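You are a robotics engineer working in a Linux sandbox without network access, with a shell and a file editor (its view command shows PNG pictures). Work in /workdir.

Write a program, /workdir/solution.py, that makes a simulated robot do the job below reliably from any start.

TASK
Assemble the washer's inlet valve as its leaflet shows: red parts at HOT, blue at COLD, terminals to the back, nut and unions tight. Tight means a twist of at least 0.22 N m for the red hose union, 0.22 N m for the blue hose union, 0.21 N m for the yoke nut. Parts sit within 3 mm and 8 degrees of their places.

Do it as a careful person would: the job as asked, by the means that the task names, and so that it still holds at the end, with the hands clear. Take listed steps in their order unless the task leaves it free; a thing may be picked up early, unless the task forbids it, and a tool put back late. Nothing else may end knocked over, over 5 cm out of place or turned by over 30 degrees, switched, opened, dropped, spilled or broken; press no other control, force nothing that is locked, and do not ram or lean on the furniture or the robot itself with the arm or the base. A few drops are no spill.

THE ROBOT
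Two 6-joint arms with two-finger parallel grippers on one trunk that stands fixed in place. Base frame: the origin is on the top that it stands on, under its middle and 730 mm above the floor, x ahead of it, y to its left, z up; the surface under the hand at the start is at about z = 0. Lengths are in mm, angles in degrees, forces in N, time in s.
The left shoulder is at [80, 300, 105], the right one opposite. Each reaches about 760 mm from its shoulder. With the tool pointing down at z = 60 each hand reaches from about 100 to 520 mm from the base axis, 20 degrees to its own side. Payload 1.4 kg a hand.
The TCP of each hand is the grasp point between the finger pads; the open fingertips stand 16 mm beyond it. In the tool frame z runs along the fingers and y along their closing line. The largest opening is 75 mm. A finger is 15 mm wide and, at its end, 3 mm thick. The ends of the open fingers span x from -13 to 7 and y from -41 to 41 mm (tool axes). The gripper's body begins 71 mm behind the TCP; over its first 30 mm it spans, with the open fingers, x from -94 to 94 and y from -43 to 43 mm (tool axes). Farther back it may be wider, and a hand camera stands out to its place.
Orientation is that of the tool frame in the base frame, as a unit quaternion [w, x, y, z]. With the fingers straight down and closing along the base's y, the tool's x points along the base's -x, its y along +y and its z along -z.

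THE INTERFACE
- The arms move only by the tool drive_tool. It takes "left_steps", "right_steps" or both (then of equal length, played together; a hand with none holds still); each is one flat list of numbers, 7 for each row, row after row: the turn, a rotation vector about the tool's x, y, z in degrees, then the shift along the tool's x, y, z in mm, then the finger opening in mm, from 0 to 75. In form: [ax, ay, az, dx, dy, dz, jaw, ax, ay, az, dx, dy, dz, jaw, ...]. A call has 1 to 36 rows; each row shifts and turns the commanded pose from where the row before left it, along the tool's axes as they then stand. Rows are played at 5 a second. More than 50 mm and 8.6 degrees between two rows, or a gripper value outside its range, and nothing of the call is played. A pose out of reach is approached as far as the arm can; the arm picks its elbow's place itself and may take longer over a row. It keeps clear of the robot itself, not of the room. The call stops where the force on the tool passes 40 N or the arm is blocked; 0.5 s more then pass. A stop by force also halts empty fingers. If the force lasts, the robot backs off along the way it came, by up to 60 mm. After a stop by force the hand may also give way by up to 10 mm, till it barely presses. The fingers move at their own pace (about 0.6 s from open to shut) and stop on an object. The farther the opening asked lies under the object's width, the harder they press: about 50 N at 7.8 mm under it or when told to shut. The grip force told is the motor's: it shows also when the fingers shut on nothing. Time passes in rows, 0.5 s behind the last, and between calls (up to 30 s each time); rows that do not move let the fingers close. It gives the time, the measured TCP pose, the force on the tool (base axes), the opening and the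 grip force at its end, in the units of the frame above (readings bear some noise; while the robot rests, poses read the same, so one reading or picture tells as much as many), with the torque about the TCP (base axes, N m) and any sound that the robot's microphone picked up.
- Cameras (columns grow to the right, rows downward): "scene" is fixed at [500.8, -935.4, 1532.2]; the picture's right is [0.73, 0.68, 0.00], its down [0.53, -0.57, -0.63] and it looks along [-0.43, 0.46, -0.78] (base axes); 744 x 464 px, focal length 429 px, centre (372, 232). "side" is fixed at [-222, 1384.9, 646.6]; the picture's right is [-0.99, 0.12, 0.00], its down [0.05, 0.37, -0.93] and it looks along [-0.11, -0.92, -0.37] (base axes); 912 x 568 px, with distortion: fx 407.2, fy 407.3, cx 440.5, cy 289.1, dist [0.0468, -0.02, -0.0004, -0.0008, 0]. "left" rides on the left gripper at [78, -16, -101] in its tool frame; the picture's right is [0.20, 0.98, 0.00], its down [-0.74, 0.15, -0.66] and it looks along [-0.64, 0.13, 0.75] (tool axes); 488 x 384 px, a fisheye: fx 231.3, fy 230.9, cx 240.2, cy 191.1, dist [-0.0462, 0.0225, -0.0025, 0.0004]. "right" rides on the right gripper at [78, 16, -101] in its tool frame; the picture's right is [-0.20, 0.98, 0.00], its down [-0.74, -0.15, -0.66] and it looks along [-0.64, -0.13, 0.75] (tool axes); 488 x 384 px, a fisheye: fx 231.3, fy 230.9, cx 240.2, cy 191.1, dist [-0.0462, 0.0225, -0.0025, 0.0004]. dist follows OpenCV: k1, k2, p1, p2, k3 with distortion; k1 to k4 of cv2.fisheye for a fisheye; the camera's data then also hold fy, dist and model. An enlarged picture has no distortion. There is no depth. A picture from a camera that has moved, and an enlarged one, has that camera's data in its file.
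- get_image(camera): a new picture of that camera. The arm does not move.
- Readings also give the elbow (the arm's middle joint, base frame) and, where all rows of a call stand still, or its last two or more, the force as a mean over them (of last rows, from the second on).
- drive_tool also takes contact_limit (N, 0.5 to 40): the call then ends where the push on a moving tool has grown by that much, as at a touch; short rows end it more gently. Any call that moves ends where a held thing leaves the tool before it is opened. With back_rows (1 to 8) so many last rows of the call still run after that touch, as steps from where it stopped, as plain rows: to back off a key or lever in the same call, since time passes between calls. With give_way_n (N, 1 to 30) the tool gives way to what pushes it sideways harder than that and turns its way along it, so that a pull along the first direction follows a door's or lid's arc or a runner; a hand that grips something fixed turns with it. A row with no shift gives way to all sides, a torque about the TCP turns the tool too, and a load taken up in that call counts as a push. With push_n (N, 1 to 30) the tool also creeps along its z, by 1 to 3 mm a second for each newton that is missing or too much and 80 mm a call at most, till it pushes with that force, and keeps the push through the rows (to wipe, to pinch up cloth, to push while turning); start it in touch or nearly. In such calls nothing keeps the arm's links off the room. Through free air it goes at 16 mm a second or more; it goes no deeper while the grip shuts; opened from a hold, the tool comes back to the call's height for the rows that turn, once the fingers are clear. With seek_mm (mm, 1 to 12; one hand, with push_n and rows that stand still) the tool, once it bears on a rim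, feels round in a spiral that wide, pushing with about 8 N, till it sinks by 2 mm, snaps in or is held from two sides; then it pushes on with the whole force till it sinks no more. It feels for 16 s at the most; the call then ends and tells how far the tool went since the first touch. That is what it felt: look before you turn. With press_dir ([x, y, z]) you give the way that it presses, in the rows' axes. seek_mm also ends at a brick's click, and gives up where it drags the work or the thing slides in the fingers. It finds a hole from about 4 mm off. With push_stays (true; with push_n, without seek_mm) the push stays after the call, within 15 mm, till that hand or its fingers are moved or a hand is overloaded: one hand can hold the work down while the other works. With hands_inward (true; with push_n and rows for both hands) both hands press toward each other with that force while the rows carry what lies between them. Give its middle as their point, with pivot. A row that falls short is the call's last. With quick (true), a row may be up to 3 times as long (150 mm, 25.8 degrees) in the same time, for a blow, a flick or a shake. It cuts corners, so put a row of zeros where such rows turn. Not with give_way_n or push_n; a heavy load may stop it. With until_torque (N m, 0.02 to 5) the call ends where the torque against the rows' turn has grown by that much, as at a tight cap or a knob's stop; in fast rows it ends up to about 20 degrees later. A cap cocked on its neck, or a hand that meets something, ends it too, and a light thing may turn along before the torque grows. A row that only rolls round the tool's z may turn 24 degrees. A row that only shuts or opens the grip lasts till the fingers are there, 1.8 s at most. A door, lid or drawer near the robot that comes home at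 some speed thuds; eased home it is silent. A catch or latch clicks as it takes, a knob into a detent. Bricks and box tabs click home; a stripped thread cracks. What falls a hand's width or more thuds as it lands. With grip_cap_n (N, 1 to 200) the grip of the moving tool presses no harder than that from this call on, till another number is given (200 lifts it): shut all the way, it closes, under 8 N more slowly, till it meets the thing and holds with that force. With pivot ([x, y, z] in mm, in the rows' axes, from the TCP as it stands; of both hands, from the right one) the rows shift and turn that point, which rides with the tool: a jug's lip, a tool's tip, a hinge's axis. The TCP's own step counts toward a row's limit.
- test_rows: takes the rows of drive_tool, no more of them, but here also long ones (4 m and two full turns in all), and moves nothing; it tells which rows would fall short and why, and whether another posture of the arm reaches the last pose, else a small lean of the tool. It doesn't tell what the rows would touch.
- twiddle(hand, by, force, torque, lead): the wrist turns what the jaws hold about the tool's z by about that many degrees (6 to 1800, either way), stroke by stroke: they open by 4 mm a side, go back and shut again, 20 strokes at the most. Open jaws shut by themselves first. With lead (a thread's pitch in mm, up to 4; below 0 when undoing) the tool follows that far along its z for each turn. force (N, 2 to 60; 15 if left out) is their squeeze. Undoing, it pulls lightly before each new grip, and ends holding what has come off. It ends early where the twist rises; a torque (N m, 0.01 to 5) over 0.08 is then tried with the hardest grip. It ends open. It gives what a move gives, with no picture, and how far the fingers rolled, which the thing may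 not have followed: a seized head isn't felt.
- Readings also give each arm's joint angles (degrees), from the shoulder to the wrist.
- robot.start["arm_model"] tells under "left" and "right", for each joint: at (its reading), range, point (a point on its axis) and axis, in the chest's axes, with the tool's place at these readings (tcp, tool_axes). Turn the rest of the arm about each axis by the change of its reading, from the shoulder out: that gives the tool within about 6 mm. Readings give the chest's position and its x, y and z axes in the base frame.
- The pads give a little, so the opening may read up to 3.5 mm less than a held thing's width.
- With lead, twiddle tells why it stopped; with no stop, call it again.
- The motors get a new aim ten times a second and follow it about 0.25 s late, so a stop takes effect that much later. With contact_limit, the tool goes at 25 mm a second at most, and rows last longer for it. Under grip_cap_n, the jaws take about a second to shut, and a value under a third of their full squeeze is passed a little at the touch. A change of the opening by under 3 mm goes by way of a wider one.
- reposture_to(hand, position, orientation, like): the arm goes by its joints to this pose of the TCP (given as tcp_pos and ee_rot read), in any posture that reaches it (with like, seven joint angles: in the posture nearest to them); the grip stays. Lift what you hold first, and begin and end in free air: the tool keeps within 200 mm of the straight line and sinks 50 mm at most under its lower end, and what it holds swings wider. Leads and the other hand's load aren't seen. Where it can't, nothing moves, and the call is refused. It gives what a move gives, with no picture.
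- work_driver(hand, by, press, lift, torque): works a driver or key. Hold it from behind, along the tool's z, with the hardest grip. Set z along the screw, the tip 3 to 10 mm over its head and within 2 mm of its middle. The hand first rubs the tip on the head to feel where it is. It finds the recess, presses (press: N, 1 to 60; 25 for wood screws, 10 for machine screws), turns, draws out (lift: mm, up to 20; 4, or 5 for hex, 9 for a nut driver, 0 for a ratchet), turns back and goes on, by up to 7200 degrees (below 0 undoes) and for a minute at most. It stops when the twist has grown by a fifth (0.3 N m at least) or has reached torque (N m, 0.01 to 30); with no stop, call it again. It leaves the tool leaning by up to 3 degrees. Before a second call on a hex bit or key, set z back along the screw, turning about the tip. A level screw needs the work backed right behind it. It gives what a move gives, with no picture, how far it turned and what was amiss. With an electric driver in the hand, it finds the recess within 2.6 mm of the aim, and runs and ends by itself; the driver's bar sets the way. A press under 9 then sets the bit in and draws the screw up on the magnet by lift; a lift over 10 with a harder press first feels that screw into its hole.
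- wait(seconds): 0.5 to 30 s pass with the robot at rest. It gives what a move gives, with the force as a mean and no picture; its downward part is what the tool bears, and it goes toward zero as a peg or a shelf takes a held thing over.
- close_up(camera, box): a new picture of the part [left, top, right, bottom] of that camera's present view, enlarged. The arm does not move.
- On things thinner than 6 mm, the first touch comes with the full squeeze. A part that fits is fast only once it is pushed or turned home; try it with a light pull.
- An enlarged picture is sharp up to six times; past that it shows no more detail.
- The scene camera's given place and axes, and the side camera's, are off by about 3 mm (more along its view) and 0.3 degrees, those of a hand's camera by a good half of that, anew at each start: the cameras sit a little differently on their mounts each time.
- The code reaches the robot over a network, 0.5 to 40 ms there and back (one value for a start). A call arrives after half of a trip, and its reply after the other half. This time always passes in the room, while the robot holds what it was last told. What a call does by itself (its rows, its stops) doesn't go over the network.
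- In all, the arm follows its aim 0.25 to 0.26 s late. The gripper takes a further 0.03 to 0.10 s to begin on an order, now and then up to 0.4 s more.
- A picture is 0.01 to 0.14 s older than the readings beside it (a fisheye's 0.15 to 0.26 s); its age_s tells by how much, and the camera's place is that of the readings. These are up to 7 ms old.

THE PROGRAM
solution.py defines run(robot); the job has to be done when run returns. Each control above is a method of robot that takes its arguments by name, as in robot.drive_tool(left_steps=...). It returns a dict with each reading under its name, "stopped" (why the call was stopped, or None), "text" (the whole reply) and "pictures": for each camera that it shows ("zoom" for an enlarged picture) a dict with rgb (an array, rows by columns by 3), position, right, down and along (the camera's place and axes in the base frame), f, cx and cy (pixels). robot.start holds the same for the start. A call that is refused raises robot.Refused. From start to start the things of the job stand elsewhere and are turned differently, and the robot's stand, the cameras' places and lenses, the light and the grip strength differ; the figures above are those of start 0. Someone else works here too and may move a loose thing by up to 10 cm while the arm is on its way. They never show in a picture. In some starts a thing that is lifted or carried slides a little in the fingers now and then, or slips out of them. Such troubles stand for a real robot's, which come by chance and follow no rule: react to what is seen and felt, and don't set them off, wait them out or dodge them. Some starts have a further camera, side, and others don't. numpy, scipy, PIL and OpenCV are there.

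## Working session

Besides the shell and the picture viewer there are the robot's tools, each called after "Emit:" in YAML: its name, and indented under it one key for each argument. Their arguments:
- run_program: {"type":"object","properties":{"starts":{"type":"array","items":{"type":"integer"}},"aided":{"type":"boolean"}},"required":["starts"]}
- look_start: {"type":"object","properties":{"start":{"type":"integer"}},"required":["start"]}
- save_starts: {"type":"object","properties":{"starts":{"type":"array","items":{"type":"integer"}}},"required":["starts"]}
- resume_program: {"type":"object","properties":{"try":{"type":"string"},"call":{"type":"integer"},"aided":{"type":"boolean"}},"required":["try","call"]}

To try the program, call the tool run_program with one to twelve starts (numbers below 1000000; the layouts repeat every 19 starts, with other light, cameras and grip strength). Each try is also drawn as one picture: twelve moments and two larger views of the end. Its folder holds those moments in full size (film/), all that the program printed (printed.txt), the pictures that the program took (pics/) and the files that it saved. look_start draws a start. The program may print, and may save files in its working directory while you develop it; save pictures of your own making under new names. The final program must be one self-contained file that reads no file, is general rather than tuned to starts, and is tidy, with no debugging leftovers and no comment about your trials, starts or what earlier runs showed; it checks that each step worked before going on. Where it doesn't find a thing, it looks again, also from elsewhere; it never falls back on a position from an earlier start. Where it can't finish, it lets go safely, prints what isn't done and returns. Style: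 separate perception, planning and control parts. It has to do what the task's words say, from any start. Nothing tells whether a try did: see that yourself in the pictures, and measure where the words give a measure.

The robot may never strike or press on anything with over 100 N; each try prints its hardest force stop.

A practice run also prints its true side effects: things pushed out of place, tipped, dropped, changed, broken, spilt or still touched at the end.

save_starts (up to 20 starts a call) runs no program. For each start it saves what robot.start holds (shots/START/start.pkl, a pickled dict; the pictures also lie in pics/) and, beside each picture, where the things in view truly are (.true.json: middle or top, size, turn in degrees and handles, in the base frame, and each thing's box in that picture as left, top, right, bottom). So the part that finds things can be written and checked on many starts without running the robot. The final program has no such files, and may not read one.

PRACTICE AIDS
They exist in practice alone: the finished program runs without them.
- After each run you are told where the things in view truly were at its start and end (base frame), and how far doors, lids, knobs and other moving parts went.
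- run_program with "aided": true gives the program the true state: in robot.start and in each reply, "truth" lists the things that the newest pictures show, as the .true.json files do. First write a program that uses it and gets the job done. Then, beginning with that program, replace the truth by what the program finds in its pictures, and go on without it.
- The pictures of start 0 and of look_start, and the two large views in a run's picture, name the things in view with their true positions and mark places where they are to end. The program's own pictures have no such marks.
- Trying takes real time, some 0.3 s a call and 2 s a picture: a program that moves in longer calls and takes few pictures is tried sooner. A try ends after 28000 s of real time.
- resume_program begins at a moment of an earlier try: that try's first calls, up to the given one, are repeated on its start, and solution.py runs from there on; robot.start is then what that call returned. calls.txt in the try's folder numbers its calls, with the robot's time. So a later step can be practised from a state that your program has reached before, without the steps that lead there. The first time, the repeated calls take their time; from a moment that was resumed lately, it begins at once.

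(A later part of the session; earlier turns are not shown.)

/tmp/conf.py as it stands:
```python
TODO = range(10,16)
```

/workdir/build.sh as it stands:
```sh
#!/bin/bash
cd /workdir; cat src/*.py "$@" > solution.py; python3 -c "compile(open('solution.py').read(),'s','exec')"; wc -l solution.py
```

View /tmp/m.png

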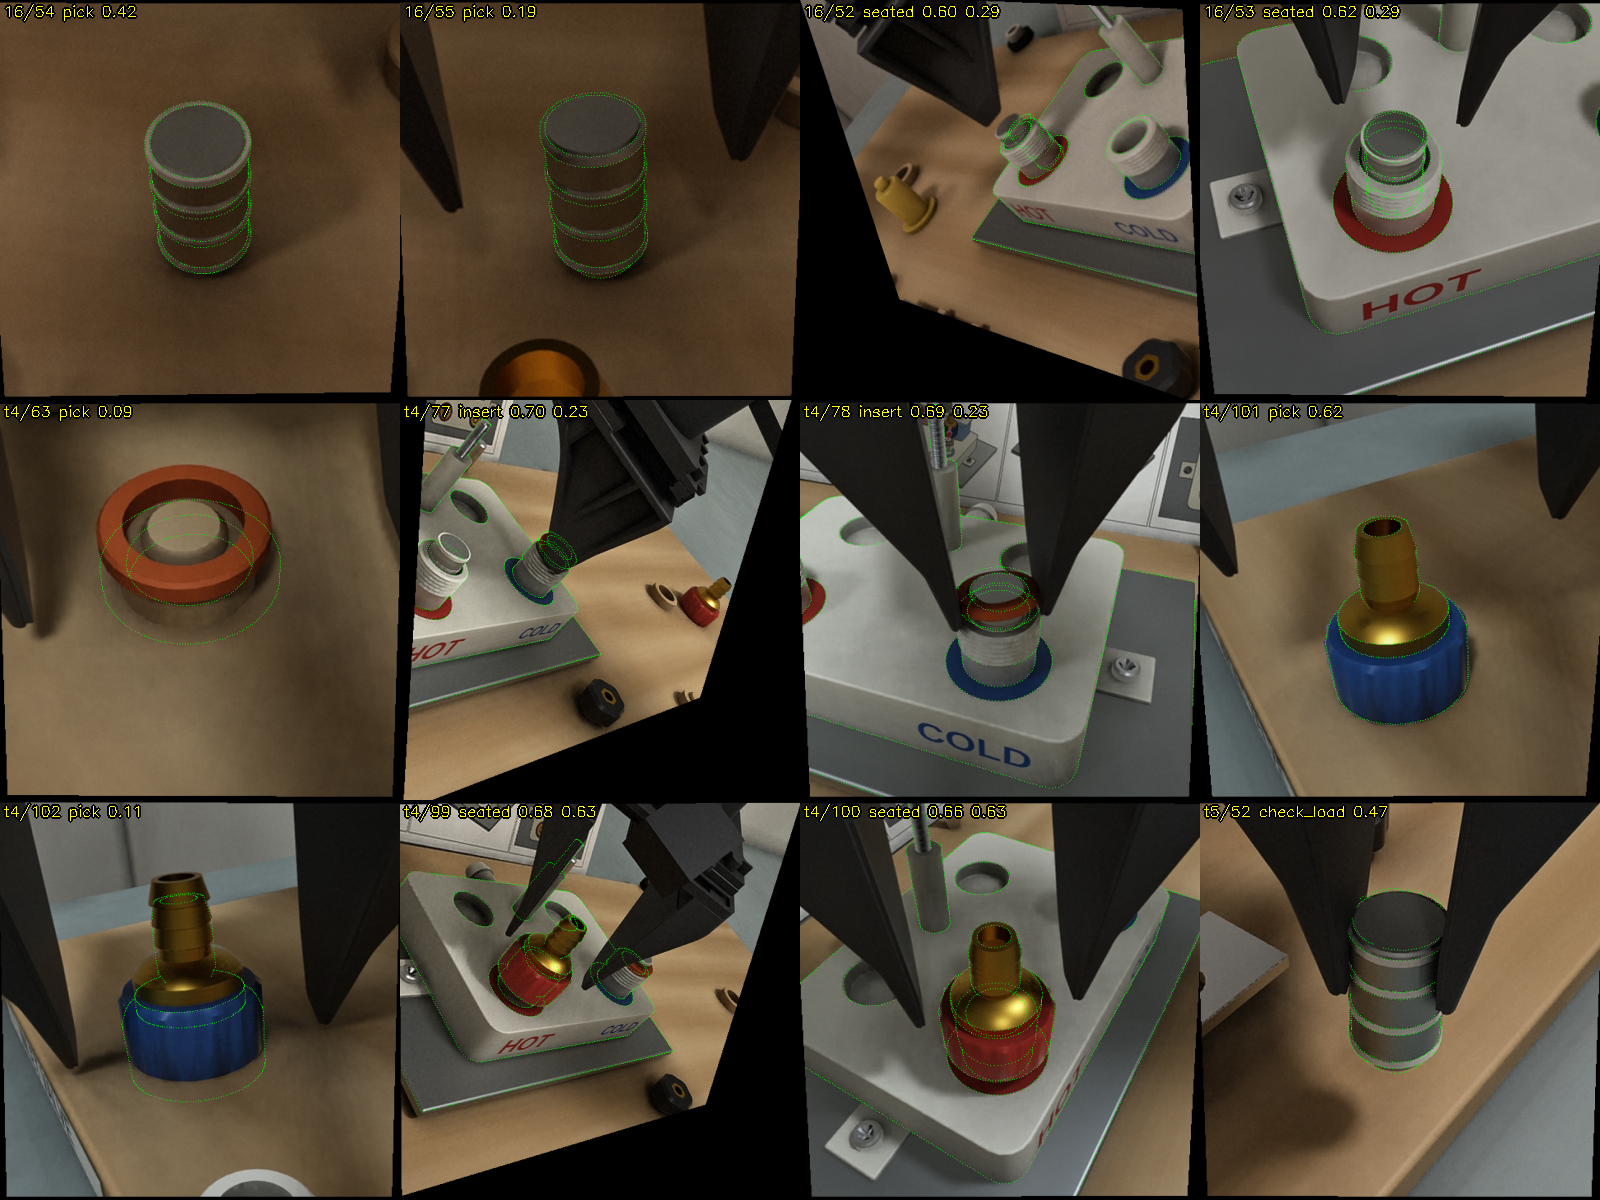

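```bash
cd /workdir; ls; ls src dev; wc -l src/*; cat mk.sh; cat src/a_geometry* src/b_shapes*
```

```text
build.sh
dev
mk.sh
old
pics
runs
shots
solution.py
src
start0
dev:
base0.py
bundle.py
data.py
eng.py
kin0.py
kin1.py
lib.py
m1.py
mont.py
p1.py
parts0.py
pm.py
refine.py
show.py
sim.py
t1.py
t2.py
t3.py
t4.py
t5.py
t6.py
t7.py
t8.py
tail_log.py
u1.py
u2.py
u3.py
u4.py
util0.py
v1.py
v2.py
v3.py
v4.py
x1.py
x2.py
x3.py
x4.py
x5.py

src:
a_geometry.py
b_shapes.py
c_robot_model.py
d_catalogue.py
e_pictures.py
f_finding.py
g_calibration.py
h_planning.py
i_transfers.py
j_arm.py
k_scout.py
l_hands.py
  132 src/a_geometry.py
  116 src/b_shapes.py
   85 src/c_robot_model.py
  168 src/d_catalogue.py
  193 src/e_pictures.py
   42 src/f_finding.py
   55 src/g_calibration.py
  164 src/h_planning.py
  118 src/i_transfers.py
  185 src/j_arm.py
  127 src/k_scout.py
  127 src/l_hands.py
 1512 total
#!/bin/bash
# mk.sh TAIL 'todo' [snapshot file]
cd /workdir; python3 - "$@" <<'P' > /tmp/conf.py
import sys,base64,zlib,pickle
print('TODO =',sys.argv[2])
if len(sys.argv)>3:
    b=open(sys.argv[3],'rb').read();print('SNAP =',repr(base64.b64encode(zlib.compress(b))));print('call',pickle.loads(b)['call'],file=sys.stderr)
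P
./build.sh dev/tail_log.py $1 /tmp/conf.py
from collections import namedtuple
from copy import copy
from functools import lru_cache

import cv2
import numpy as np
from scipy.optimize import least_squares
from scipy.spatial.transform import Rotation

# =============================================================================
# Geometry: poses are 4 x 4 matrices, singly or in stacks; units are mm and degrees
# =============================================================================

UP = np.array([0.0, 0.0, 1.0])
DOWN = np.diag([-1.0, 1.0, -1.0])


def norm(v):
    return np.linalg.norm(v, axis=-1)


def unit(v):
    v = np.asarray(v, float)
    return v / np.maximum(norm(v), 1e-12)[..., None]


def sin(degrees):
    return np.sin(np.radians(degrees))


def cos(degrees):
    return np.cos(np.radians(degrees))


def arctan(y, x):
    return np.degrees(np.arctan2(y, x))


def wrap(degrees, period=360.0):
    return (degrees + period / 2) % period - period / 2


def heading(v):
    return arctan(v[..., 1], v[..., 0])


def angle_between(a, b):
    return arctan(norm(np.cross(a, b)), np.sum(a * b, -1))


def rotation(vector):
    angle = norm(vector)[..., None, None]
    K = np.cross(np.eye(3), unit(vector)[..., None, :])
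    return np.eye(3) + sin(angle) * K + (1 - cos(angle)) * K @ K


def rotation_vector(R):
    return Rotation.from_matrix(R.reshape(-1, 3, 3)).as_rotvec(degrees=True).reshape(R.shape[:-1])


def turn(axis, degrees):
    """The rotation about 'x', 'y' or 'z'."""
    return rotation(np.multiply.outer(degrees, np.eye(3)['xyz'.index(axis)]))


def swing(a, b):
    """The smallest rotation that takes direction a to direction b."""
    return rotation(unit(np.cross(a, b) + [1e-9, 0, 0]) * angle_between(a, b)[..., None])


def pose(position=(0, 0, 0), R=np.eye(3)):
    T = np.zeros(np.broadcast_shapes(np.shape(position)[:-1], np.shape(R)[:-2]) + (4, 4))
    T[..., :3, :3], T[..., :3, 3], T[..., 3, 3] = R, position, 1
    return T


def spin(degrees):
    return pose(R=turn('z', degrees))


def rotate(R, vector):
    return (R[..., :3, :3] @ np.asarray(vector, float)[..., None])[..., 0]


def inverse(T):
    R = T[..., :3, :3].swapaxes(-1, -2)
    return pose(-rotate(R, T[..., :3, 3]), R)


def apply(T, points):
    """Points of the frame T in the outer frame; for a stack of poses, one set of points each."""
    shift = T[:3, 3] if T.ndim == 2 else T[..., None, :3, 3]
    return np.asarray(points, float) @ T[..., :3, :3].swapaxes(-1, -2) + shift


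def shifted(T, shift):
    return pose(shift) @ T


def raised(T, height):
    return shifted(T, np.multiply.outer(height, UP))


def nudged(T, step):
    """T after a step (shift, rotation vector) along the outer axes, turned about its own origin."""
    return pose(T[..., :3, 3] + step[..., :3], rotation(step[..., 3:]) @ T[..., :3, :3])


def difference(A, B):
    """The step for nudged() that takes B to A."""
    turned = A[..., :3, :3] @ B[..., :3, :3].swapaxes(-1, -2)
    return np.concatenate([A[..., :3, 3] - B[..., :3, 3], rotation_vector(turned)], -1)


def upright(T):
    """T with its z axis set to the vertical."""
    return pose(T[..., :3, 3], swing(T[..., :3, 2], UP) @ T[..., :3, :3])


def tilt(T):
    return angle_between(T[..., :3, 2], UP)


def grid(*ranges):
    return [values.ravel() for values in np.meshgrid(*ranges)]


def hand_axes(yaw, lean, cant=0.0):
    """The tool pointing down, leant towards a heading and canted about that heading."""
    return turn('z', yaw) @ turn('y', -np.asarray(lean)) @ turn('x', cant) @ DOWN


# =============================================================================
# Models: solids, and the edges that they show from an eye
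# =============================================================================

class Solid:
    """A closed mesh through rings of points, each counter-clockwise, going up on its outside."""

    def __init__(self, rings, paint=None):
        self.rings, self.paint = np.asarray(rings, float), paint
        count, n = self.rings.shape[:2]
        i, j, ends = np.arange(n), (np.arange(n) + 1) % n, np.full(n, count * n)
        faces = [(ends, j, i), (ends + 1, ends - n + i, ends - n + j)]
        for k in range(0, (count - 1) * n, n):
            faces += [(k + i, k + j, k + n + j), (k + i, k + n + j, k + n + i)]
        faces = np.hstack(faces).T
        self.vertices = np.vstack([self.rings.reshape(-1, 3), self.rings[[0, -1]].mean(1)])
        self.corners = a, b, c = self.vertices[faces.T]
        self.normals = np.cross(b - a, c - a)
        self.middle = (self.vertices.min(0) + self.vertices.max(0)) / 2
        self.radius = norm(self.vertices - self.middle).max()
        sides = np.sort(np.stack([faces, np.roll(faces, 1, 1)], -1).reshape(-1, 2))
        order = np.lexsort(sides.T)
        self.edges, self.edge_faces = sides[order[::2]], (order // 3).reshape(-1, 2)

    def facing(self, eye):
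        return np.sum(self.normals * (eye - self.corners[0]), 1) > 0

    def silhouette(self, eye):
        front = self.facing(eye)[self.edge_faces]
        return self.vertices[self.edges[front[:, 0] != front[:, 1]]]

    def hides(self, eye, points, slack):
        hidden = np.zeros(len(points), bool)
        rays, length = unit(points - eye), norm(points - eye)
        near = np.flatnonzero(np.sum((self.middle - eye) ** 2) - (rays @ (self.middle - eye)) ** 2 < self.radius ** 2)
        if len(near):
            front = self.facing(eye)
            a, b, c = self.corners[:, front] - eye
            i, j = np.nonzero((rays[near] @ np.cross([b, c, a], [a, b, c]).swapaxes(1, 2) > 0).all(0))
            normals = self.normals[front][j]
            depth = np.sum(a[j] * normals, 1) / np.sum(rays[near[i]] * normals, 1)
            hidden[near[i[depth < length[near[i]] - slack]]] = True
        return hidden

    def surface(self, spacing):
        """Points spread evenly over the surface, and their normals."""
        area = np.cumsum(norm(self.normals)) / 2
        index = np.arange(int(area[-1] / spacing ** 2) + 1) + 0.5
        face = np.searchsorted(area, index / len(index) * area[-1])
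        u, v = np.sqrt(index * 0.7549 % 1)[:, None], (index * 0.5698 % 1)[:, None]
        a, b, c = self.corners[:, face]
        return a + u * (b - a) + u * v * (c - b), unit(self.normals[face])


def circle(radius, z, x=0.0, y=0.0, lobes=0.0):
    a = np.arange(0, 360, 10)
    radius = 1.0025 * radius + lobes * cos(6 * a)
    return np.column_stack([x + radius * cos(a), y + radius * sin(a), np.full(len(a), float(z))])


def rounded(half_x, half_y, corner, z, x=0.0, y=0.0):
    points = [(sx * (half_x - corner) + corner * cos(a), sy * (half_y - corner) + corner * sin(a), 0.0)
              for k, (sx, sy) in enumerate([(1, 1), (-1, 1), (-1, -1), (1, -1)])
              for a in 90 * k + np.linspace(0, 90, 6 if corner else 1)]
    return np.array(points) + [x, y, z]


def lathe(profile, paint=None, x=0.0, y=0.0):
    return Solid([circle(r, z, x, y) for r, z in profile], paint)


def box(xs, ys, zs, paint=None, corner=0.0):
    return Solid([rounded(np.ptp(xs) / 2, np.ptp(ys) / 2, corner, z, np.mean(xs), np.mean(ys)) for z in zs], paint)


def rod(start, end, radius):
    T = pose(start, swing(UP, end - start))
    return Solid([apply(T, circle(radius, z)[::4]) for z in (-radius, norm(end - start) + radius)])


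class Shape:
    """Solids, and closed lines on them that show as edges wherever they can be seen."""

    def __init__(self, solids, lines=()):
        self.solids, self.lines = solids, lines
        self.vertices = np.vstack([solid.vertices for solid in solids])
        self.middle = (self.vertices.min(0) + self.vertices.max(0)) / 2
        self.radius = norm(self.vertices - self.middle).max()

    def hides(self, eye, points, slack=0.8):
        return np.any([solid.hides(eye, points, slack) for solid in self.solids], 0)

    def edges(self, eye, spacing):
        """Points on the edges seen from the eye, their tangents, and the length each stands for."""
        segments = np.concatenate([solid.silhouette(eye) for solid in self.solids]
                                  + [np.stack([line, np.roll(line, -1, 0)], 1) for line in self.lines])
        _, first = np.unique(np.round(segments.sum(1) @ [1.0, 0.713, 0.377], 3), return_index=True)
        start, span = segments[first, 0], segments[first, 1] - segments[first, 0]
        length = norm(span)
        count = np.maximum(np.round(length / spacing), 1).astype(int)
        owner = np.repeat(np.arange(len(start)), count)
        share = (np.arange(len(owner)) - np.repeat(np.cumsum(count) - count, count) + 0.5) / count[owner]
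        points = start[owner] + share[:, None] * span[owner]
        seen = ~self.hides(eye, points) & (length[owner] > 1e-3)
        return points[seen], unit(span[owner][seen]), (length / count)[owner][seen]

    def cloud(self, spacing):
        return np.vstack([solid.surface(spacing)[0] for solid in self.solids])


def combined(placed):
    """One shape out of several (shape, pose) pairs."""
    return Shape([Solid(apply(T, solid.rings)) for shape, T in placed for solid in shape.solids],
                 [apply(T, line) for shape, T in placed for line in shape.lines])
```

```bash
cd /workdir; cat src/c_robot_model* src/d_catalogue*
```

```text
# =============================================================================
# Models: the robot
# =============================================================================

SIDES = {'left': 1, 'right': -1}
SHOULDER_OUT, SHOULDER_Z, ELBOW_ZERO = 20.0, 105.0, 13.75
LINKS = np.array([264.0, 252.25, 74.0])
WRIST_TO_TCP = np.array([44.0, 0.0, 166.3])
JOINT_LIMITS = np.array([[-148, 148], [-88, 118], [28, 175], [-88, 88], [-88, 88], [-118, 118]])
WIDE_OPEN = 75.0

# Cross-sections of a finger in the tool frame: z, its span in x, its span beyond half the opening.
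FINGER = [(-48.0, (-70.8, 7.2), (3.0, 22.6)), (-38.4, (-53.3, 7.2), (2.5, 18.6)),
          (-11.4, (-28.5, 7.0), (0.66, 7.5)), (15.6, (-5.2, 6.8), (-0.06, 2.83))]
FINGERTIP, FINGERTIP_HALF_WIDTH = np.array([0.8, 0.0, 15.6]), 6.0
PALM = Shape([box((-76, -14), (-58, 58), (-72, -48)), box((-94, -2), (-46, 46), (-200, -68))])
CAMERAS = {side: Shape([box((56, 100), (-22 - 16 * side, 22 - 16 * side), (-125, -79)), box((0, 70), (-20, 20), (-150, -105))])
           for side in SIDES.values()}
STAND = Shape([lathe([(56, 0), (56, 250)])]
              + [solid for y in (300, -300) for solid in (box((24, 96), (y - 100, y + 100), (0, 4)),
                                                          lathe([(42, 0), (42, 60), (56, 60), (56, 150)], x=60, y=y))])


def arm_base(side):
    return np.array([60.0, 300.0 * side, 0.0])


def link_slopes(q):
    return np.cumsum(q[..., 1:4], -1) - [0, ELBOW_ZERO, 0]


def joint_points(side, q):
    """The shoulder, the elbow, the end of the forearm and the middle of the wrist."""
    slopes = link_slopes(q)
    links = np.stack([LINKS * sin(slopes), 0 * slopes, LINKS * cos(slopes)], -1)
    points = np.cumsum(np.insert(links, 0, [SHOULDER_OUT, 0, SHOULDER_Z], -2), -2)
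    return apply(pose(arm_base(side), turn('z', q[..., 0])), points)


def forward(side, q):
    R = turn('z', q[..., 0]) @ turn('y', link_slopes(q)[..., 2]) @ turn('x', q[..., 4]) @ turn('z', q[..., 5])
    return pose(joint_points(side, q)[..., 3, :] + R @ WRIST_TO_TCP, R)


def joints(side, T):
    """The joint angles for a tool pose; out of reach, the elbow comes out past its limit."""
    wrist = T[..., :3, 3] - rotate(T, WRIST_TO_TCP) - arm_base(side)
    swivel = heading(wrist)
    R = turn('z', -swivel) @ T[..., :3, :3]
    slope = arctan(R[..., 0, 2], R[..., 2, 2]) % 360
    out = norm(wrist[..., :2]) - SHOULDER_OUT - LINKS[2] * sin(slope)
    up = wrist[..., 2] - SHOULDER_Z - LINKS[2] * cos(slope)
    upper, fore = LINKS[:2]
    bend = np.degrees(np.arccos(np.clip((out ** 2 + up ** 2 - upper ** 2 - fore ** 2) / (2 * upper * fore), -1, 1)))
    shoulder = arctan(out, up) - arctan(fore * sin(bend), upper + fore * cos(bend))
    return np.stack([swivel, shoulder, bend + ELBOW_ZERO, slope - shoulder - bend - ELBOW_ZERO,
                     arctan(-R[..., 1, 2], norm(R[..., 1, :2])), arctan(R[..., 1, 0], R[..., 1, 1])], -1)


def joint_room(q):
    """How far the joints are from the nearest limit."""
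    return np.minimum(q - JOINT_LIMITS[:, 0], JOINT_LIMITS[:, 1] - q).min(-1)


def weight_torques(q):
    """Roughly what the arm's own weight puts on each joint, in N m."""
    slopes = link_slopes(q)
    levers = LINKS * sin(slopes) / 1000
    wrist = 10 * (levers[..., 2] + 0.056 * sin(slopes[..., 2]) * cos(q[..., 4]))
    elbow = wrist + 18 * levers[..., 1]
    sideways = 0.56 * cos(slopes[..., 2]) * sin(q[..., 4])
    return np.stack([0 * wrist, elbow + 28 * levers[..., 0], elbow, wrist, sideways, 0 * wrist], -1)


def links(side, q):
    points = joint_points(side, q)
    return Shape([rod(a, b, 40) for a, b in zip(points, points[1:])])


def fingers(opening, margin=0.0):
    return Shape([Solid([rounded(np.ptp(xs) / 2 + margin, np.ptp(ys) / 2 + margin, 0, z + margin,
                                 np.mean(xs), side * (opening / 2 + np.mean(ys))) for z, xs, ys in FINGER])
                  for side in (1, -1)])


# =============================================================================
# Models: the valve on its board, the parts, and the steps of the leaflet
# =============================================================================

# The valve's frame lies in the middle of its top face: x to the back, y towards HOT.
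VALVE_TOP, BOARD_TOP = 47.0, 12.0
SOCKET_X, SOCKET_Y, INLET_X, INLET_Y, INLET_TOP, STUD_TOP = 30.0, 40.0, -30.0, 45.0, 22.66, 60.7
HOT, COLD = 1, -1

VALVE = Shape(
    [box((-56, 56), (-77.9, 77.9), (-25.4, 0.1), corner=9.9), box((-74.2, 74.2), (-114.4, 114.4), (-27.45, -26.85)),
     lathe([(6.85, 0), (6.85, 37.6), (2.9, 37.6), (2.9, STUD_TOP)], x=SOCKET_X)]
    + [lathe([(12.37, 0.87), (12.37, 10.4), (13.19, 11.4), (13.19, 21.55), (12.07, INLET_TOP)], x=INLET_X, y=y)
       for y in (INLET_Y, -INLET_Y)],
    [line for side in (HOT, COLD) for line in (circle(13.73, 0, SOCKET_X, side * SOCKET_Y),
                                               circle(18, 0.87, INLET_X, side * INLET_Y),
                                               circle(9.65, INLET_TOP, INLET_X, side * INLET_Y))])
BOARD = Shape([box((-205, 125), (-440, 440), (-47, -35))]
              + [box((-159, -121), (y - 3.5, y + 3.5), (-35, -27)) for y in (55, 96)]
              + [lathe([(r, -35), (r, z)], x=x, y=side * y) for side in (1, -1)
                 for x, y, r, z in ((59, 250, 10.5, -27), (-37, 281, 13.5, -27), (-130, 193, 12.5, -27))])
LEAFLET = Shape([Solid([rounded(150 - 0.3 * z, 213, 0, z - 40, 277 + 0.3 * z) for z in range(0, 300, 20)])])

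# Where the fingers may take a part: a span along its axis, its width there, the headings of the
# tool and its greatest lean from the axis, and the squeeze in N.
Hold = namedtuple('Hold', 'low high width headings lean squeeze', defaults=((0,), 180, 30))


class Kind:
    """A kind of part; its frame lies in the middle of its foot. It looks alike after each period."""

    def __init__(self, name, solids, lines, holds, period=15):
        self.name, self.shape, self.period = name, Shape(solids, lines), period
        self.height, self.cloud = self.shape.vertices[:, 2].max(), self.shape.cloud(3)
        foot = self.shape.vertices[self.shape.vertices[:, 2] < 0.1]
        self.tipping = arctan(np.abs(foot[:, 1]).max(initial=4), self.cloud[:, 2].mean())
        self.holds, grips = [], []
        for hold in holds:
            yaw, lean = grid(hold.headings, [lean for lean in range(-175, 181, 5) if abs(lean) <= hold.lean])
            slack = (hold.high - hold.low) / 2 - FINGERTIP_HALF_WIDTH * np.abs(sin(lean))
            z = (hold.low + hold.high) / 2 - slack * np.clip(2 * cos(lean), -1, 1)
            tips = rotate(turn('z', yaw), np.c_[3.5 * sin(lean), 0 * z, z])
            grips += list(pose(tips, hand_axes(yaw, lean)) @ pose(-FINGERTIP))
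            self.holds += [hold] * len(z)
        self.grips = np.array(grips)


DIAPHRAGM = Kind('diaphragm',
                 [lathe([(12.92, 0), (12.92, 7.4)], 'black'),
                  lathe([(8.25, 7.4), (8.25, 14.5), (7.75, 15), (5.32, 15), (5.32, 7.4)], 'white')],
                 [circle(8.25, 7.4), circle(8.25, 14.5), circle(5.32, 15), circle(5.32, 7.4)],
                 [Hold(8.6, 15, 16.5, lean=35), Hold(1, 12, 25.8)])
PLUNGER = Kind('plunger', [lathe([(4, 0), (5, 1), (5, 27), (4, 28)], 'steel')], [circle(5, 27), circle(4, 28)],
               [Hold(14, 27, 10)])
GUIDE = Kind('plunger guide',
             [lathe([(16.3, 0), (16.3, 4.1), (11.2, 4.1), (11.2, 36.8), (10.2, 38.8), (4.8, 38.8), (4.8, 44.4), (3.8, 47)], 'yellow')],
             [circle(16.3, 4.1), circle(10.2, 38.8), circle(3.8, 47)], [Hold(18, 36, 22.4)])
YOKE = Kind('coil yoke', [box((-12.9, 12.9), (-61.7, 61.7), (3.7, 4), 'steel')],
            [circle(5.45, 4, 0, 39.8), circle(5.45, 4, 0, -39.8), circle(3.4, 4)],
            [Hold(-3, 4, 26, (90,), 50)], period=180)
NUT = Kind('yoke nut',
           [Solid([circle(8, 0), circle(8, 6), circle(13.55, 6, lobes=0.75), circle(13.55, 15.4, lobes=0.75),
                   circle(11.9, 17.1, lobes=0.75)], 'black')],
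           [circle(5.55, 17.1, lobes=0.35), circle(3.2, 17.1)], [Hold(6, 16, 25.6)], period=60)
STRAINER = Kind('strainer',
                [lathe([(6.2, 0), (8.15, 4), (8.15, 30), (7.7, 31)], 'steel')]
                + [lathe([(8.55, z), (8.55, z + 1.25)], 'white') for z in (4, 12.55, 21.1, 29.6)],
                [circle(8.15, z) for z in (5.25, 13.8, 22.35)] + [circle(7.7, 31)], [Hold(18, 30, 17)])
WASHER = Kind('hose washer',
              [lathe([(8.9, 0), (12.3, 0), (12.67, 0.4), (12.67, 3.4), (12.15, 3.95), (8.9, 3.95), (8.9, 0.01)], 'orange')],
              [circle(8.9, 3.95), circle(8.9, 0.02)], [Hold(0.6, 3.9, 25, lean=20, squeeze=3)])
COILS, UNIONS = {}, {}
for _side, _colour in ((HOT, 'red'), (COLD, 'blue')):
    COILS[_side] = Kind(f'{_colour} coil',
                        [Solid([rounded(19 - d, 19 - d, 5 - d, z) for d, z in ((0.5, 0), (0, 0.5), (0, 33.2), (0.5, 33.7))], _colour),
                         box((19, 25.4), (-10.1, 10.1), (14, 26), 'black'), box((25.4, 34), (-8.5, 8.5), (19.5, 20.5))],
                        [circle(11.9, 33.7), rounded(18.8, 18.8, 5, 33.6)], [Hold(18, 30, 38, (0, 180))], period=360)
    UNIONS[_side] = Kind(f'{_colour} hose union',
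                         [lathe([(18, 0), (18.2, 14.7), (17, 17.7)], _colour),
                          lathe([(13.95, 17.7), (13.95, 21.7), (5.8, 24.5), (7.25, 27.5), (7.25, 39.3), (6, 44.8)], 'brass')],
                         [circle(13.95, 17.75), circle(13.95, 21.7), circle(4.45, 44.8), circle(14.2, 0)], [Hold(3, 15, 36)])
KINDS = [DIAPHRAGM, PLUNGER, GUIDE, YOKE, NUT, STRAINER, WASHER, *COILS.values(), *UNIONS.values()]


class Step:
    """One part's place on the valve.

    entry: how far over its seat the part first meets what it goes onto; onto: the step that put that there;
    drop: how far over its seat the fingers have to let go; twist and pitch: of its thread, if it has one.
    """

    def __init__(self, name, kind, seat, entry, onto=None, drop=0.0, twist=0.0, pitch=0.0):
        self.name, self.kind, self.seat, self.entry, self.onto = name, kind, pose(seat), entry, onto
        self.drop, self.twist, self.pitch = drop, twist, pitch


def leaflet_steps():
    sockets, inlets = [], []
    for side, label in ((HOT, 'HOT'), (COLD, 'COLD')):
        x, y = SOCKET_X, side * SOCKET_Y
        diaphragm = Step(f'diaphragm at {label}', DIAPHRAGM, (x, y, -7), 7)
        plunger = Step(f'plunger at {label}', PLUNGER, (x, y, 0.4), 7.6, diaphragm)
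        guide = Step(f'plunger guide at {label}', GUIDE, (x, y, 0), 28.4, plunger)
        sockets.append([diaphragm, plunger, guide, Step(f'coil at {label}', COILS[side], (x, y, 4), 42, guide)])
        x, y = INLET_X, side * INLET_Y
        inlets.append([Step(f'strainer at {label}', STRAINER, (x, y, -9), INLET_TOP + 9, drop=16),
                       Step(f'washer at {label}', WASHER, (x, y, INLET_TOP), 0),
                       Step(f'hose union at {label}', UNIONS[side], (x, y, 10), INLET_TOP + 3.5 - 10, twist=0.22, pitch=2.2)])
    return [*(step for pair in zip(*sockets) for step in pair),
            Step('yoke', YOKE, (SOCKET_X, 0, 38), STUD_TOP - 38),
            Step('yoke nut', NUT, (SOCKET_X, 0, 42.5), STUD_TOP - 42.5, twist=0.21, pitch=1.0),
            *(step for pair in zip(*inlets) for step in pair)]


STEPS = leaflet_steps()


class Thing:
    """A part that has been found; step is the one it was fitted in, if any."""

    def __init__(self, kind, T):
        self.kind, self.pose, self.step = kind, T, None

    @property
    def middle(self):
        return apply(self.pose, self.kind.shape.middle)


class Bench:
    """What is known to stand on the table. The board's frame is the valve's as it was first found."""

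    def __init__(self, valve):
        self.valve, self.board, self.things = valve, valve, []

    def fixtures(self):
        return [(STAND, np.eye(4)), (VALVE, self.valve), (BOARD, self.board), (LEAFLET, self.board)]

    def move_valve(self, valve):
        for thing in self.things:
            if thing.step:
                thing.pose = valve @ inverse(self.valve) @ thing.pose
        self.valve = valve

    def shapes(self, without=None):
        return self.fixtures() + [(thing.kind.shape, thing.pose) for thing in self.things if thing is not without]

    def assembly(self, without=None):
        """The valve with the parts on it, in its own frame."""
        return combined([(VALVE, np.eye(4))] + [(thing.kind.shape, inverse(self.valve) @ thing.pose)
                                                for thing in self.things if thing.step and thing is not without])

    def loose(self, kind):
        return [thing for thing in self.things if thing.kind is kind and thing.step is None]

    def fitted(self, step):
        return next((thing for thing in self.things if thing.step is step), None)

    def seat(self, step):
        return self.valve @ step.seat

    def entrance(self, step):
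        """The seat, moved under the top of the part that the step's part has to pass over."""
        seat, base = self.seat(step), step.onto and self.fitted(step.onto)
        if base:
            seat[:2, 3] = apply(base.pose, [0, 0, base.kind.height])[:2]
        return seat
```

```bash
cd /workdir; cat src/e_pictures* src/f_finding*
```

```text
# =============================================================================
# Perception: views, and fitting a shape to the edges in them
# =============================================================================

class Lens:
    """Projects between a camera's own frame and its pixels."""

    def __init__(self, f, centre, k=None):
        self.f, self.centre, self.k, self.fisheye = np.array(f), np.array(centre), k, k is not None

    @classmethod
    def of(cls, picture):
        f, centre = [picture['f'], picture.get('fy', picture['f'])], np.array([picture['cx'], picture['cy']])
        return cls(f, centre - 0.5, picture['dist']) if picture.get('model') == 'fisheye' else cls(f, centre - 0.2)

    def _bent(self, theta):
        return theta * np.polyval(np.r_[self.k[::-1], 1.0], theta ** 2)

    def project(self, points):
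        xy, z = points[..., :2], points[..., 2:]
        if not self.fisheye:
            return self.centre + self.f * xy / np.maximum(z, 1e-3)
        return self.centre + self.f * unit(xy) * self._bent(np.arctan2(norm(xy)[..., None], z))

    def rays(self, pixels):
        xy = (np.asarray(pixels, float) - self.centre) / self.f
        if not self.fisheye:
            return unit(np.concatenate([xy, np.ones_like(xy[..., :1])], -1))
        theta = r = norm(xy)[..., None]
        for _ in range(8):
            theta = theta + r - self._bent(theta)
        return np.concatenate([unit(xy) * np.sin(theta), np.cos(theta)], -1)


def lab_colours(rgb):
    return cv2.cvtColor(rgb.astype(np.float32) / 255, cv2.COLOR_RGB2Lab)


def colour_gradients(lab, blur):
    """The x and y gradients of lightness and of the two colour channels."""
    smooth = np.dstack([cv2.GaussianBlur(lab[..., 0], (0, 0), blur),
                        cv2.GaussianBlur(lab[..., 1:], (0, 0), max(blur, 1.2))])
    return [cv2.Sobel(smooth, cv2.CV_32F, dx, 1 - dx, scale=0.125) for dx in (1, 0)]


def saturating(strength, half):
    return strength ** 2 / (strength ** 2 + half ** 2)


class View:
    """A picture, where its camera stood, and the (shape, pose) pairs that may block its sight."""

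    def __init__(self, rgb, lens, camera, blockers, valid):
        self.rgb, self.lens, self.camera, self.blockers = rgb, lens, camera, blockers
        self.valid = cv2.erode(np.uint8(valid), np.ones((5, 5)), borderValue=0)
        self._gradients = {}

    @classmethod
    def whole(cls, picture, camera, blockers):
        """The view of a fisheye picture; its corners are dark."""
        lens, (rows, columns) = Lens.of(picture), np.indices(picture['rgb'].shape[:2])
        return cls(picture['rgb'], lens, camera, blockers, np.hypot(columns - lens.centre[0], rows - lens.centre[1]) < 236)

    @classmethod
    def enlarged(cls, picture, camera, blockers):
        """The view of an enlarged picture, as if the camera had been turned towards its middle."""
        return cls(picture['rgb'], Lens.of(picture), camera, blockers, np.ones(picture['rgb'].shape[:2])).straightened()

    def straightened(self):
        height, width = self.valid.shape
        pixels = np.float32([[0, 0], [width, 0], [width, height], [0, height]])
        corners = self.lens.rays(pixels)
        R = swing(UP, unit(corners.sum(0)))
        flat = Lens([1, 1], [0, 0]).project(corners @ R)
        f = np.sqrt(height * width / cv2.contourArea(np.float32(flat)))
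        lens, size = Lens([f, f], -f * flat.min(0)), np.int32(f * np.ptp(flat, axis=0))
        warp = cv2.getPerspectiveTransform(pixels, np.float32(lens.project(corners @ R)))
        rgb = cv2.warpPerspective(self.rgb, warp, size, flags=cv2.INTER_CUBIC, borderMode=cv2.BORDER_REPLICATE)
        return View(rgb, lens, self.camera @ pose(R=R), self.blockers, cv2.warpPerspective(self.valid, warp, size))

    @property
    def eye(self):
        return self.camera[:3, 3]

    def behind(self, blockers):
        view = copy(self)
        view.blockers = self.blockers + blockers
        return view

    def project(self, points):
        return self.lens.project(apply(inverse(self.camera), points))

    def rays(self, pixels):
        return rotate(self.camera, self.lens.rays(pixels))

    def on_level(self, pixels, z):
        rays = self.rays(pixels)
        return self.eye + rays * (z - self.eye[2]) / np.minimum(rays[..., 2:], -1e-3)

    def scale(self, point):
        """Pixels per mm at a point."""
        return self.lens.f[0] / norm(point - self.eye)

    def shows(self, points):
        pixels = np.clip(np.round(self.project(points)), 0, np.array(self.valid.shape[::-1]) - 1).astype(int)
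        seen = (self.valid[pixels[:, 1], pixels[:, 0]] > 0) & ((points - self.eye) @ self.camera[:3, 2] > 10)
        for shape, T in self.blockers:
            back = inverse(T)
            seen[seen] = ~shape.hides(apply(back, self.eye), apply(back, points[seen]))
        return seen

    def outline(self, shape, T, spacing):
        """The visible edges of a shape: points, their pixels, normals there, and lengths in pixels."""
        points, tangents, lengths = shape.edges(apply(inverse(T), self.eye), spacing)
        points, tangents = apply(T, points), rotate(T, tangents)
        seen = self.shows(points)
        pixels = self.project(points[seen])
        along = (self.project(points[seen] + 0.01 * tangents[seen]) - pixels) / 0.01
        return points[seen], pixels, unit(along) @ [[0, 1], [-1, 0]], norm(along) * lengths[seen]

    def edges_across(self, pixels, normals, reach):
        """Along each normal: where edges lie, and how clear each is, from 0 to 1."""
        blur = 0.7 if reach < 5 else 1.2
        if blur not in self._gradients:
            self._gradients[blur] = colour_gradients(lab_colours(self.rgb), blur)
        step = np.clip(reach / 10, 0.25, 1.0)
        offsets = np.arange(-2 * reach, 2 * reach + step, step)
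        x, y = np.float32(pixels.T[..., None] + offsets * normals.T[..., None])
        gx, gy = (cv2.remap(g, x, y, cv2.INTER_CUBIC) for g in self._gradients[blur])
        nx, ny = np.float32(normals.T[..., None, None])
        across = norm(gx * nx + gy * ny) * cv2.remap(self.valid, x, y, cv2.INTER_NEAREST)
        strength = np.maximum(across - norm(gy * nx - gx * ny), 0)[:, 1:-1]
        before, here, after = across[:, :-2], across[:, 1:-1], across[:, 2:]
        peak = (here > before) & (here >= after)
        places = offsets[1:-1] + peak * step * (before - after) / np.minimum(2 * (before + after - 2 * here), -1e-6)
        return places, peak * saturating(strength, 2.0)


class EdgeSearch:
    """The edges of one view that lie near a shape's outline, and how a step of the shape moves that."""

    def __init__(self, view, shape, T, reach):
        scale = view.scale(apply(T, shape.middle))
        self.reach = np.clip(reach * scale, 2.0, 24.0)
        self.points, pixels, normals, lengths = view.outline(shape, T, max(8 / scale, shape.radius / 40))
        self.weights = np.minimum(lengths / 8, 1)
        moved = view.project(self.points[:, None] + 0.01 * np.eye(3)) - pixels[:, None]
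        slopes = np.sum(moved * normals[:, None], 2) / 0.01
        self.jacobian = np.c_[slopes, np.radians(np.cross(self.points - T[:3, 3], slopes))]
        if len(pixels):
            self.places, self.clarity = view.edges_across(pixels, normals, self.reach)

    def pull(self, step, narrowing):
        """Where the edges draw each outline point after a step, how firmly, and how well it lies on one."""
        spread = max(self.reach * narrowing, 0.6)
        shares = self.clarity * np.exp(-0.5 * ((self.places - (self.jacobian @ step)[:, None]) / spread) ** 2)
        total = shares.sum(1)
        firmness = self.weights * total / (total + 0.15) / spread ** 2
        return (shares * self.places).sum(1) / (total + 1e-9), firmness, shares.max(1)


class Fit:
    """The pose at which a shape best lies on the edges in some views.

    doubt is the covariance of the guess; reaches tell how far edges are sought, pass by pass.
    score is the share of the outline that lies on edges; information is the inverse covariance.
    """

    def __init__(self, shape, guess, views, doubt, reaches=(2.0, 1.0, 0.5, 0.3), start=None):
        self.pose, self.score = guess if start is None else start, 0.0
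        self.information = prior = np.linalg.inv(doubt)
        for reach in reaches:
            searches = [EdgeSearch(view, shape, self.pose, reach) for view in views]
            searches = [search for search in searches if search.weights.sum() > 3]
            if not searches:
                self.score = 0.0
                return
            J, step = np.vstack([search.jacobian for search in searches]), np.zeros(6)
            held_back = prior @ difference(guess, self.pose)
            for narrowing in np.geomspace(1, 0.25, 7):
                targets, firmness, matches = np.hstack([search.pull(step, narrowing) for search in searches])
                self.information = (J.T * firmness) @ J + prior
                step = np.linalg.solve(self.information, (J.T * firmness) @ targets + held_back)
            self.pose = nudged(self.pose, step)
            self.score = np.average(matches, weights=np.hstack([search.weights for search in searches]))


def doubt(shift, angle, axes=np.eye(3)):
    """The covariance of a pose from its standard deviations along and about some axes."""
    basis = np.kron(np.eye(2), axes[:3, :3])
    return basis @ np.diag(np.r_[np.broadcast_to(shift, 3), np.broadcast_to(angle, 3)] ** 2.0) @ basis.T


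# =============================================================================
# Perception: finding things
# =============================================================================

def camera_mount(picture, read_tool, opening):
    """The camera's pose in the tool frame, set right by where it sees the fingers."""
    axes = Rotation.from_matrix(np.column_stack([picture[key] for key in ('right', 'down', 'along')])).as_matrix()
    told = inverse(read_tool) @ pose(picture['position'], axes)
    fit = Fit(fingers(opening), np.eye(4), [View.whole(picture, told, [])], doubt(3, 0.1), (2.5, 1.5, 1, 0.7))
    return inverse(fit.pose) @ told if fit.score > 0.3 else told


def blobs(mask, least):
    count, _, stats, middles = cv2.connectedComponentsWithStats(np.uint8(mask))
    return middles[1:][stats[1:, cv2.CC_STAT_AREA] >= least]


def best_fit(shape, guess, views, covariance, reaches, tries, enough):
    """The best of several fits that start at different places within the doubt."""
    best, scatter = None, np.random.default_rng(0).multivariate_normal(np.zeros(6), covariance, tries)
    for number, step in enumerate(scatter):
        fit = Fit(shape, guess, views, covariance * 4, reaches, nudged(guess, step * (number > 0)))
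        best = fit if best is None or fit.score > best.score else best
        if best.score > enough:
            break
    return best


def find_valve(view):
    """Fits the valve wherever a red and a blue patch lie as far apart as the rings of its inlets."""
    r, g, b = np.moveaxis(cv2.GaussianBlur(view.rgb, (0, 0), 0.8) + 1.0, 2, 0)
    reds = view.on_level(blobs((r > 2.0 * g) & (r > 45), 15), VALVE_TOP)
    blues = view.on_level(blobs((b > 1.7 * r) & (b > 45), 15), VALVE_TOP)
    best = None
    for red in reds:
        for blue in blues[np.abs(norm(blues - red) - 2 * INLET_Y) < 25]:
            guess = pose((red + blue) / 2, turn('z', heading(red - blue) - 90)) @ pose([-INLET_X, 0, 0])
            fit = best_fit(VALVE, guess, [view], doubt((8, 8, 6), 3), (10, 6, 3, 1.5, 1), 20, 0.6)
            best = fit if best is None or fit.score > best.score else best
    return best if best is not None and best.score > 0.5 else None
```

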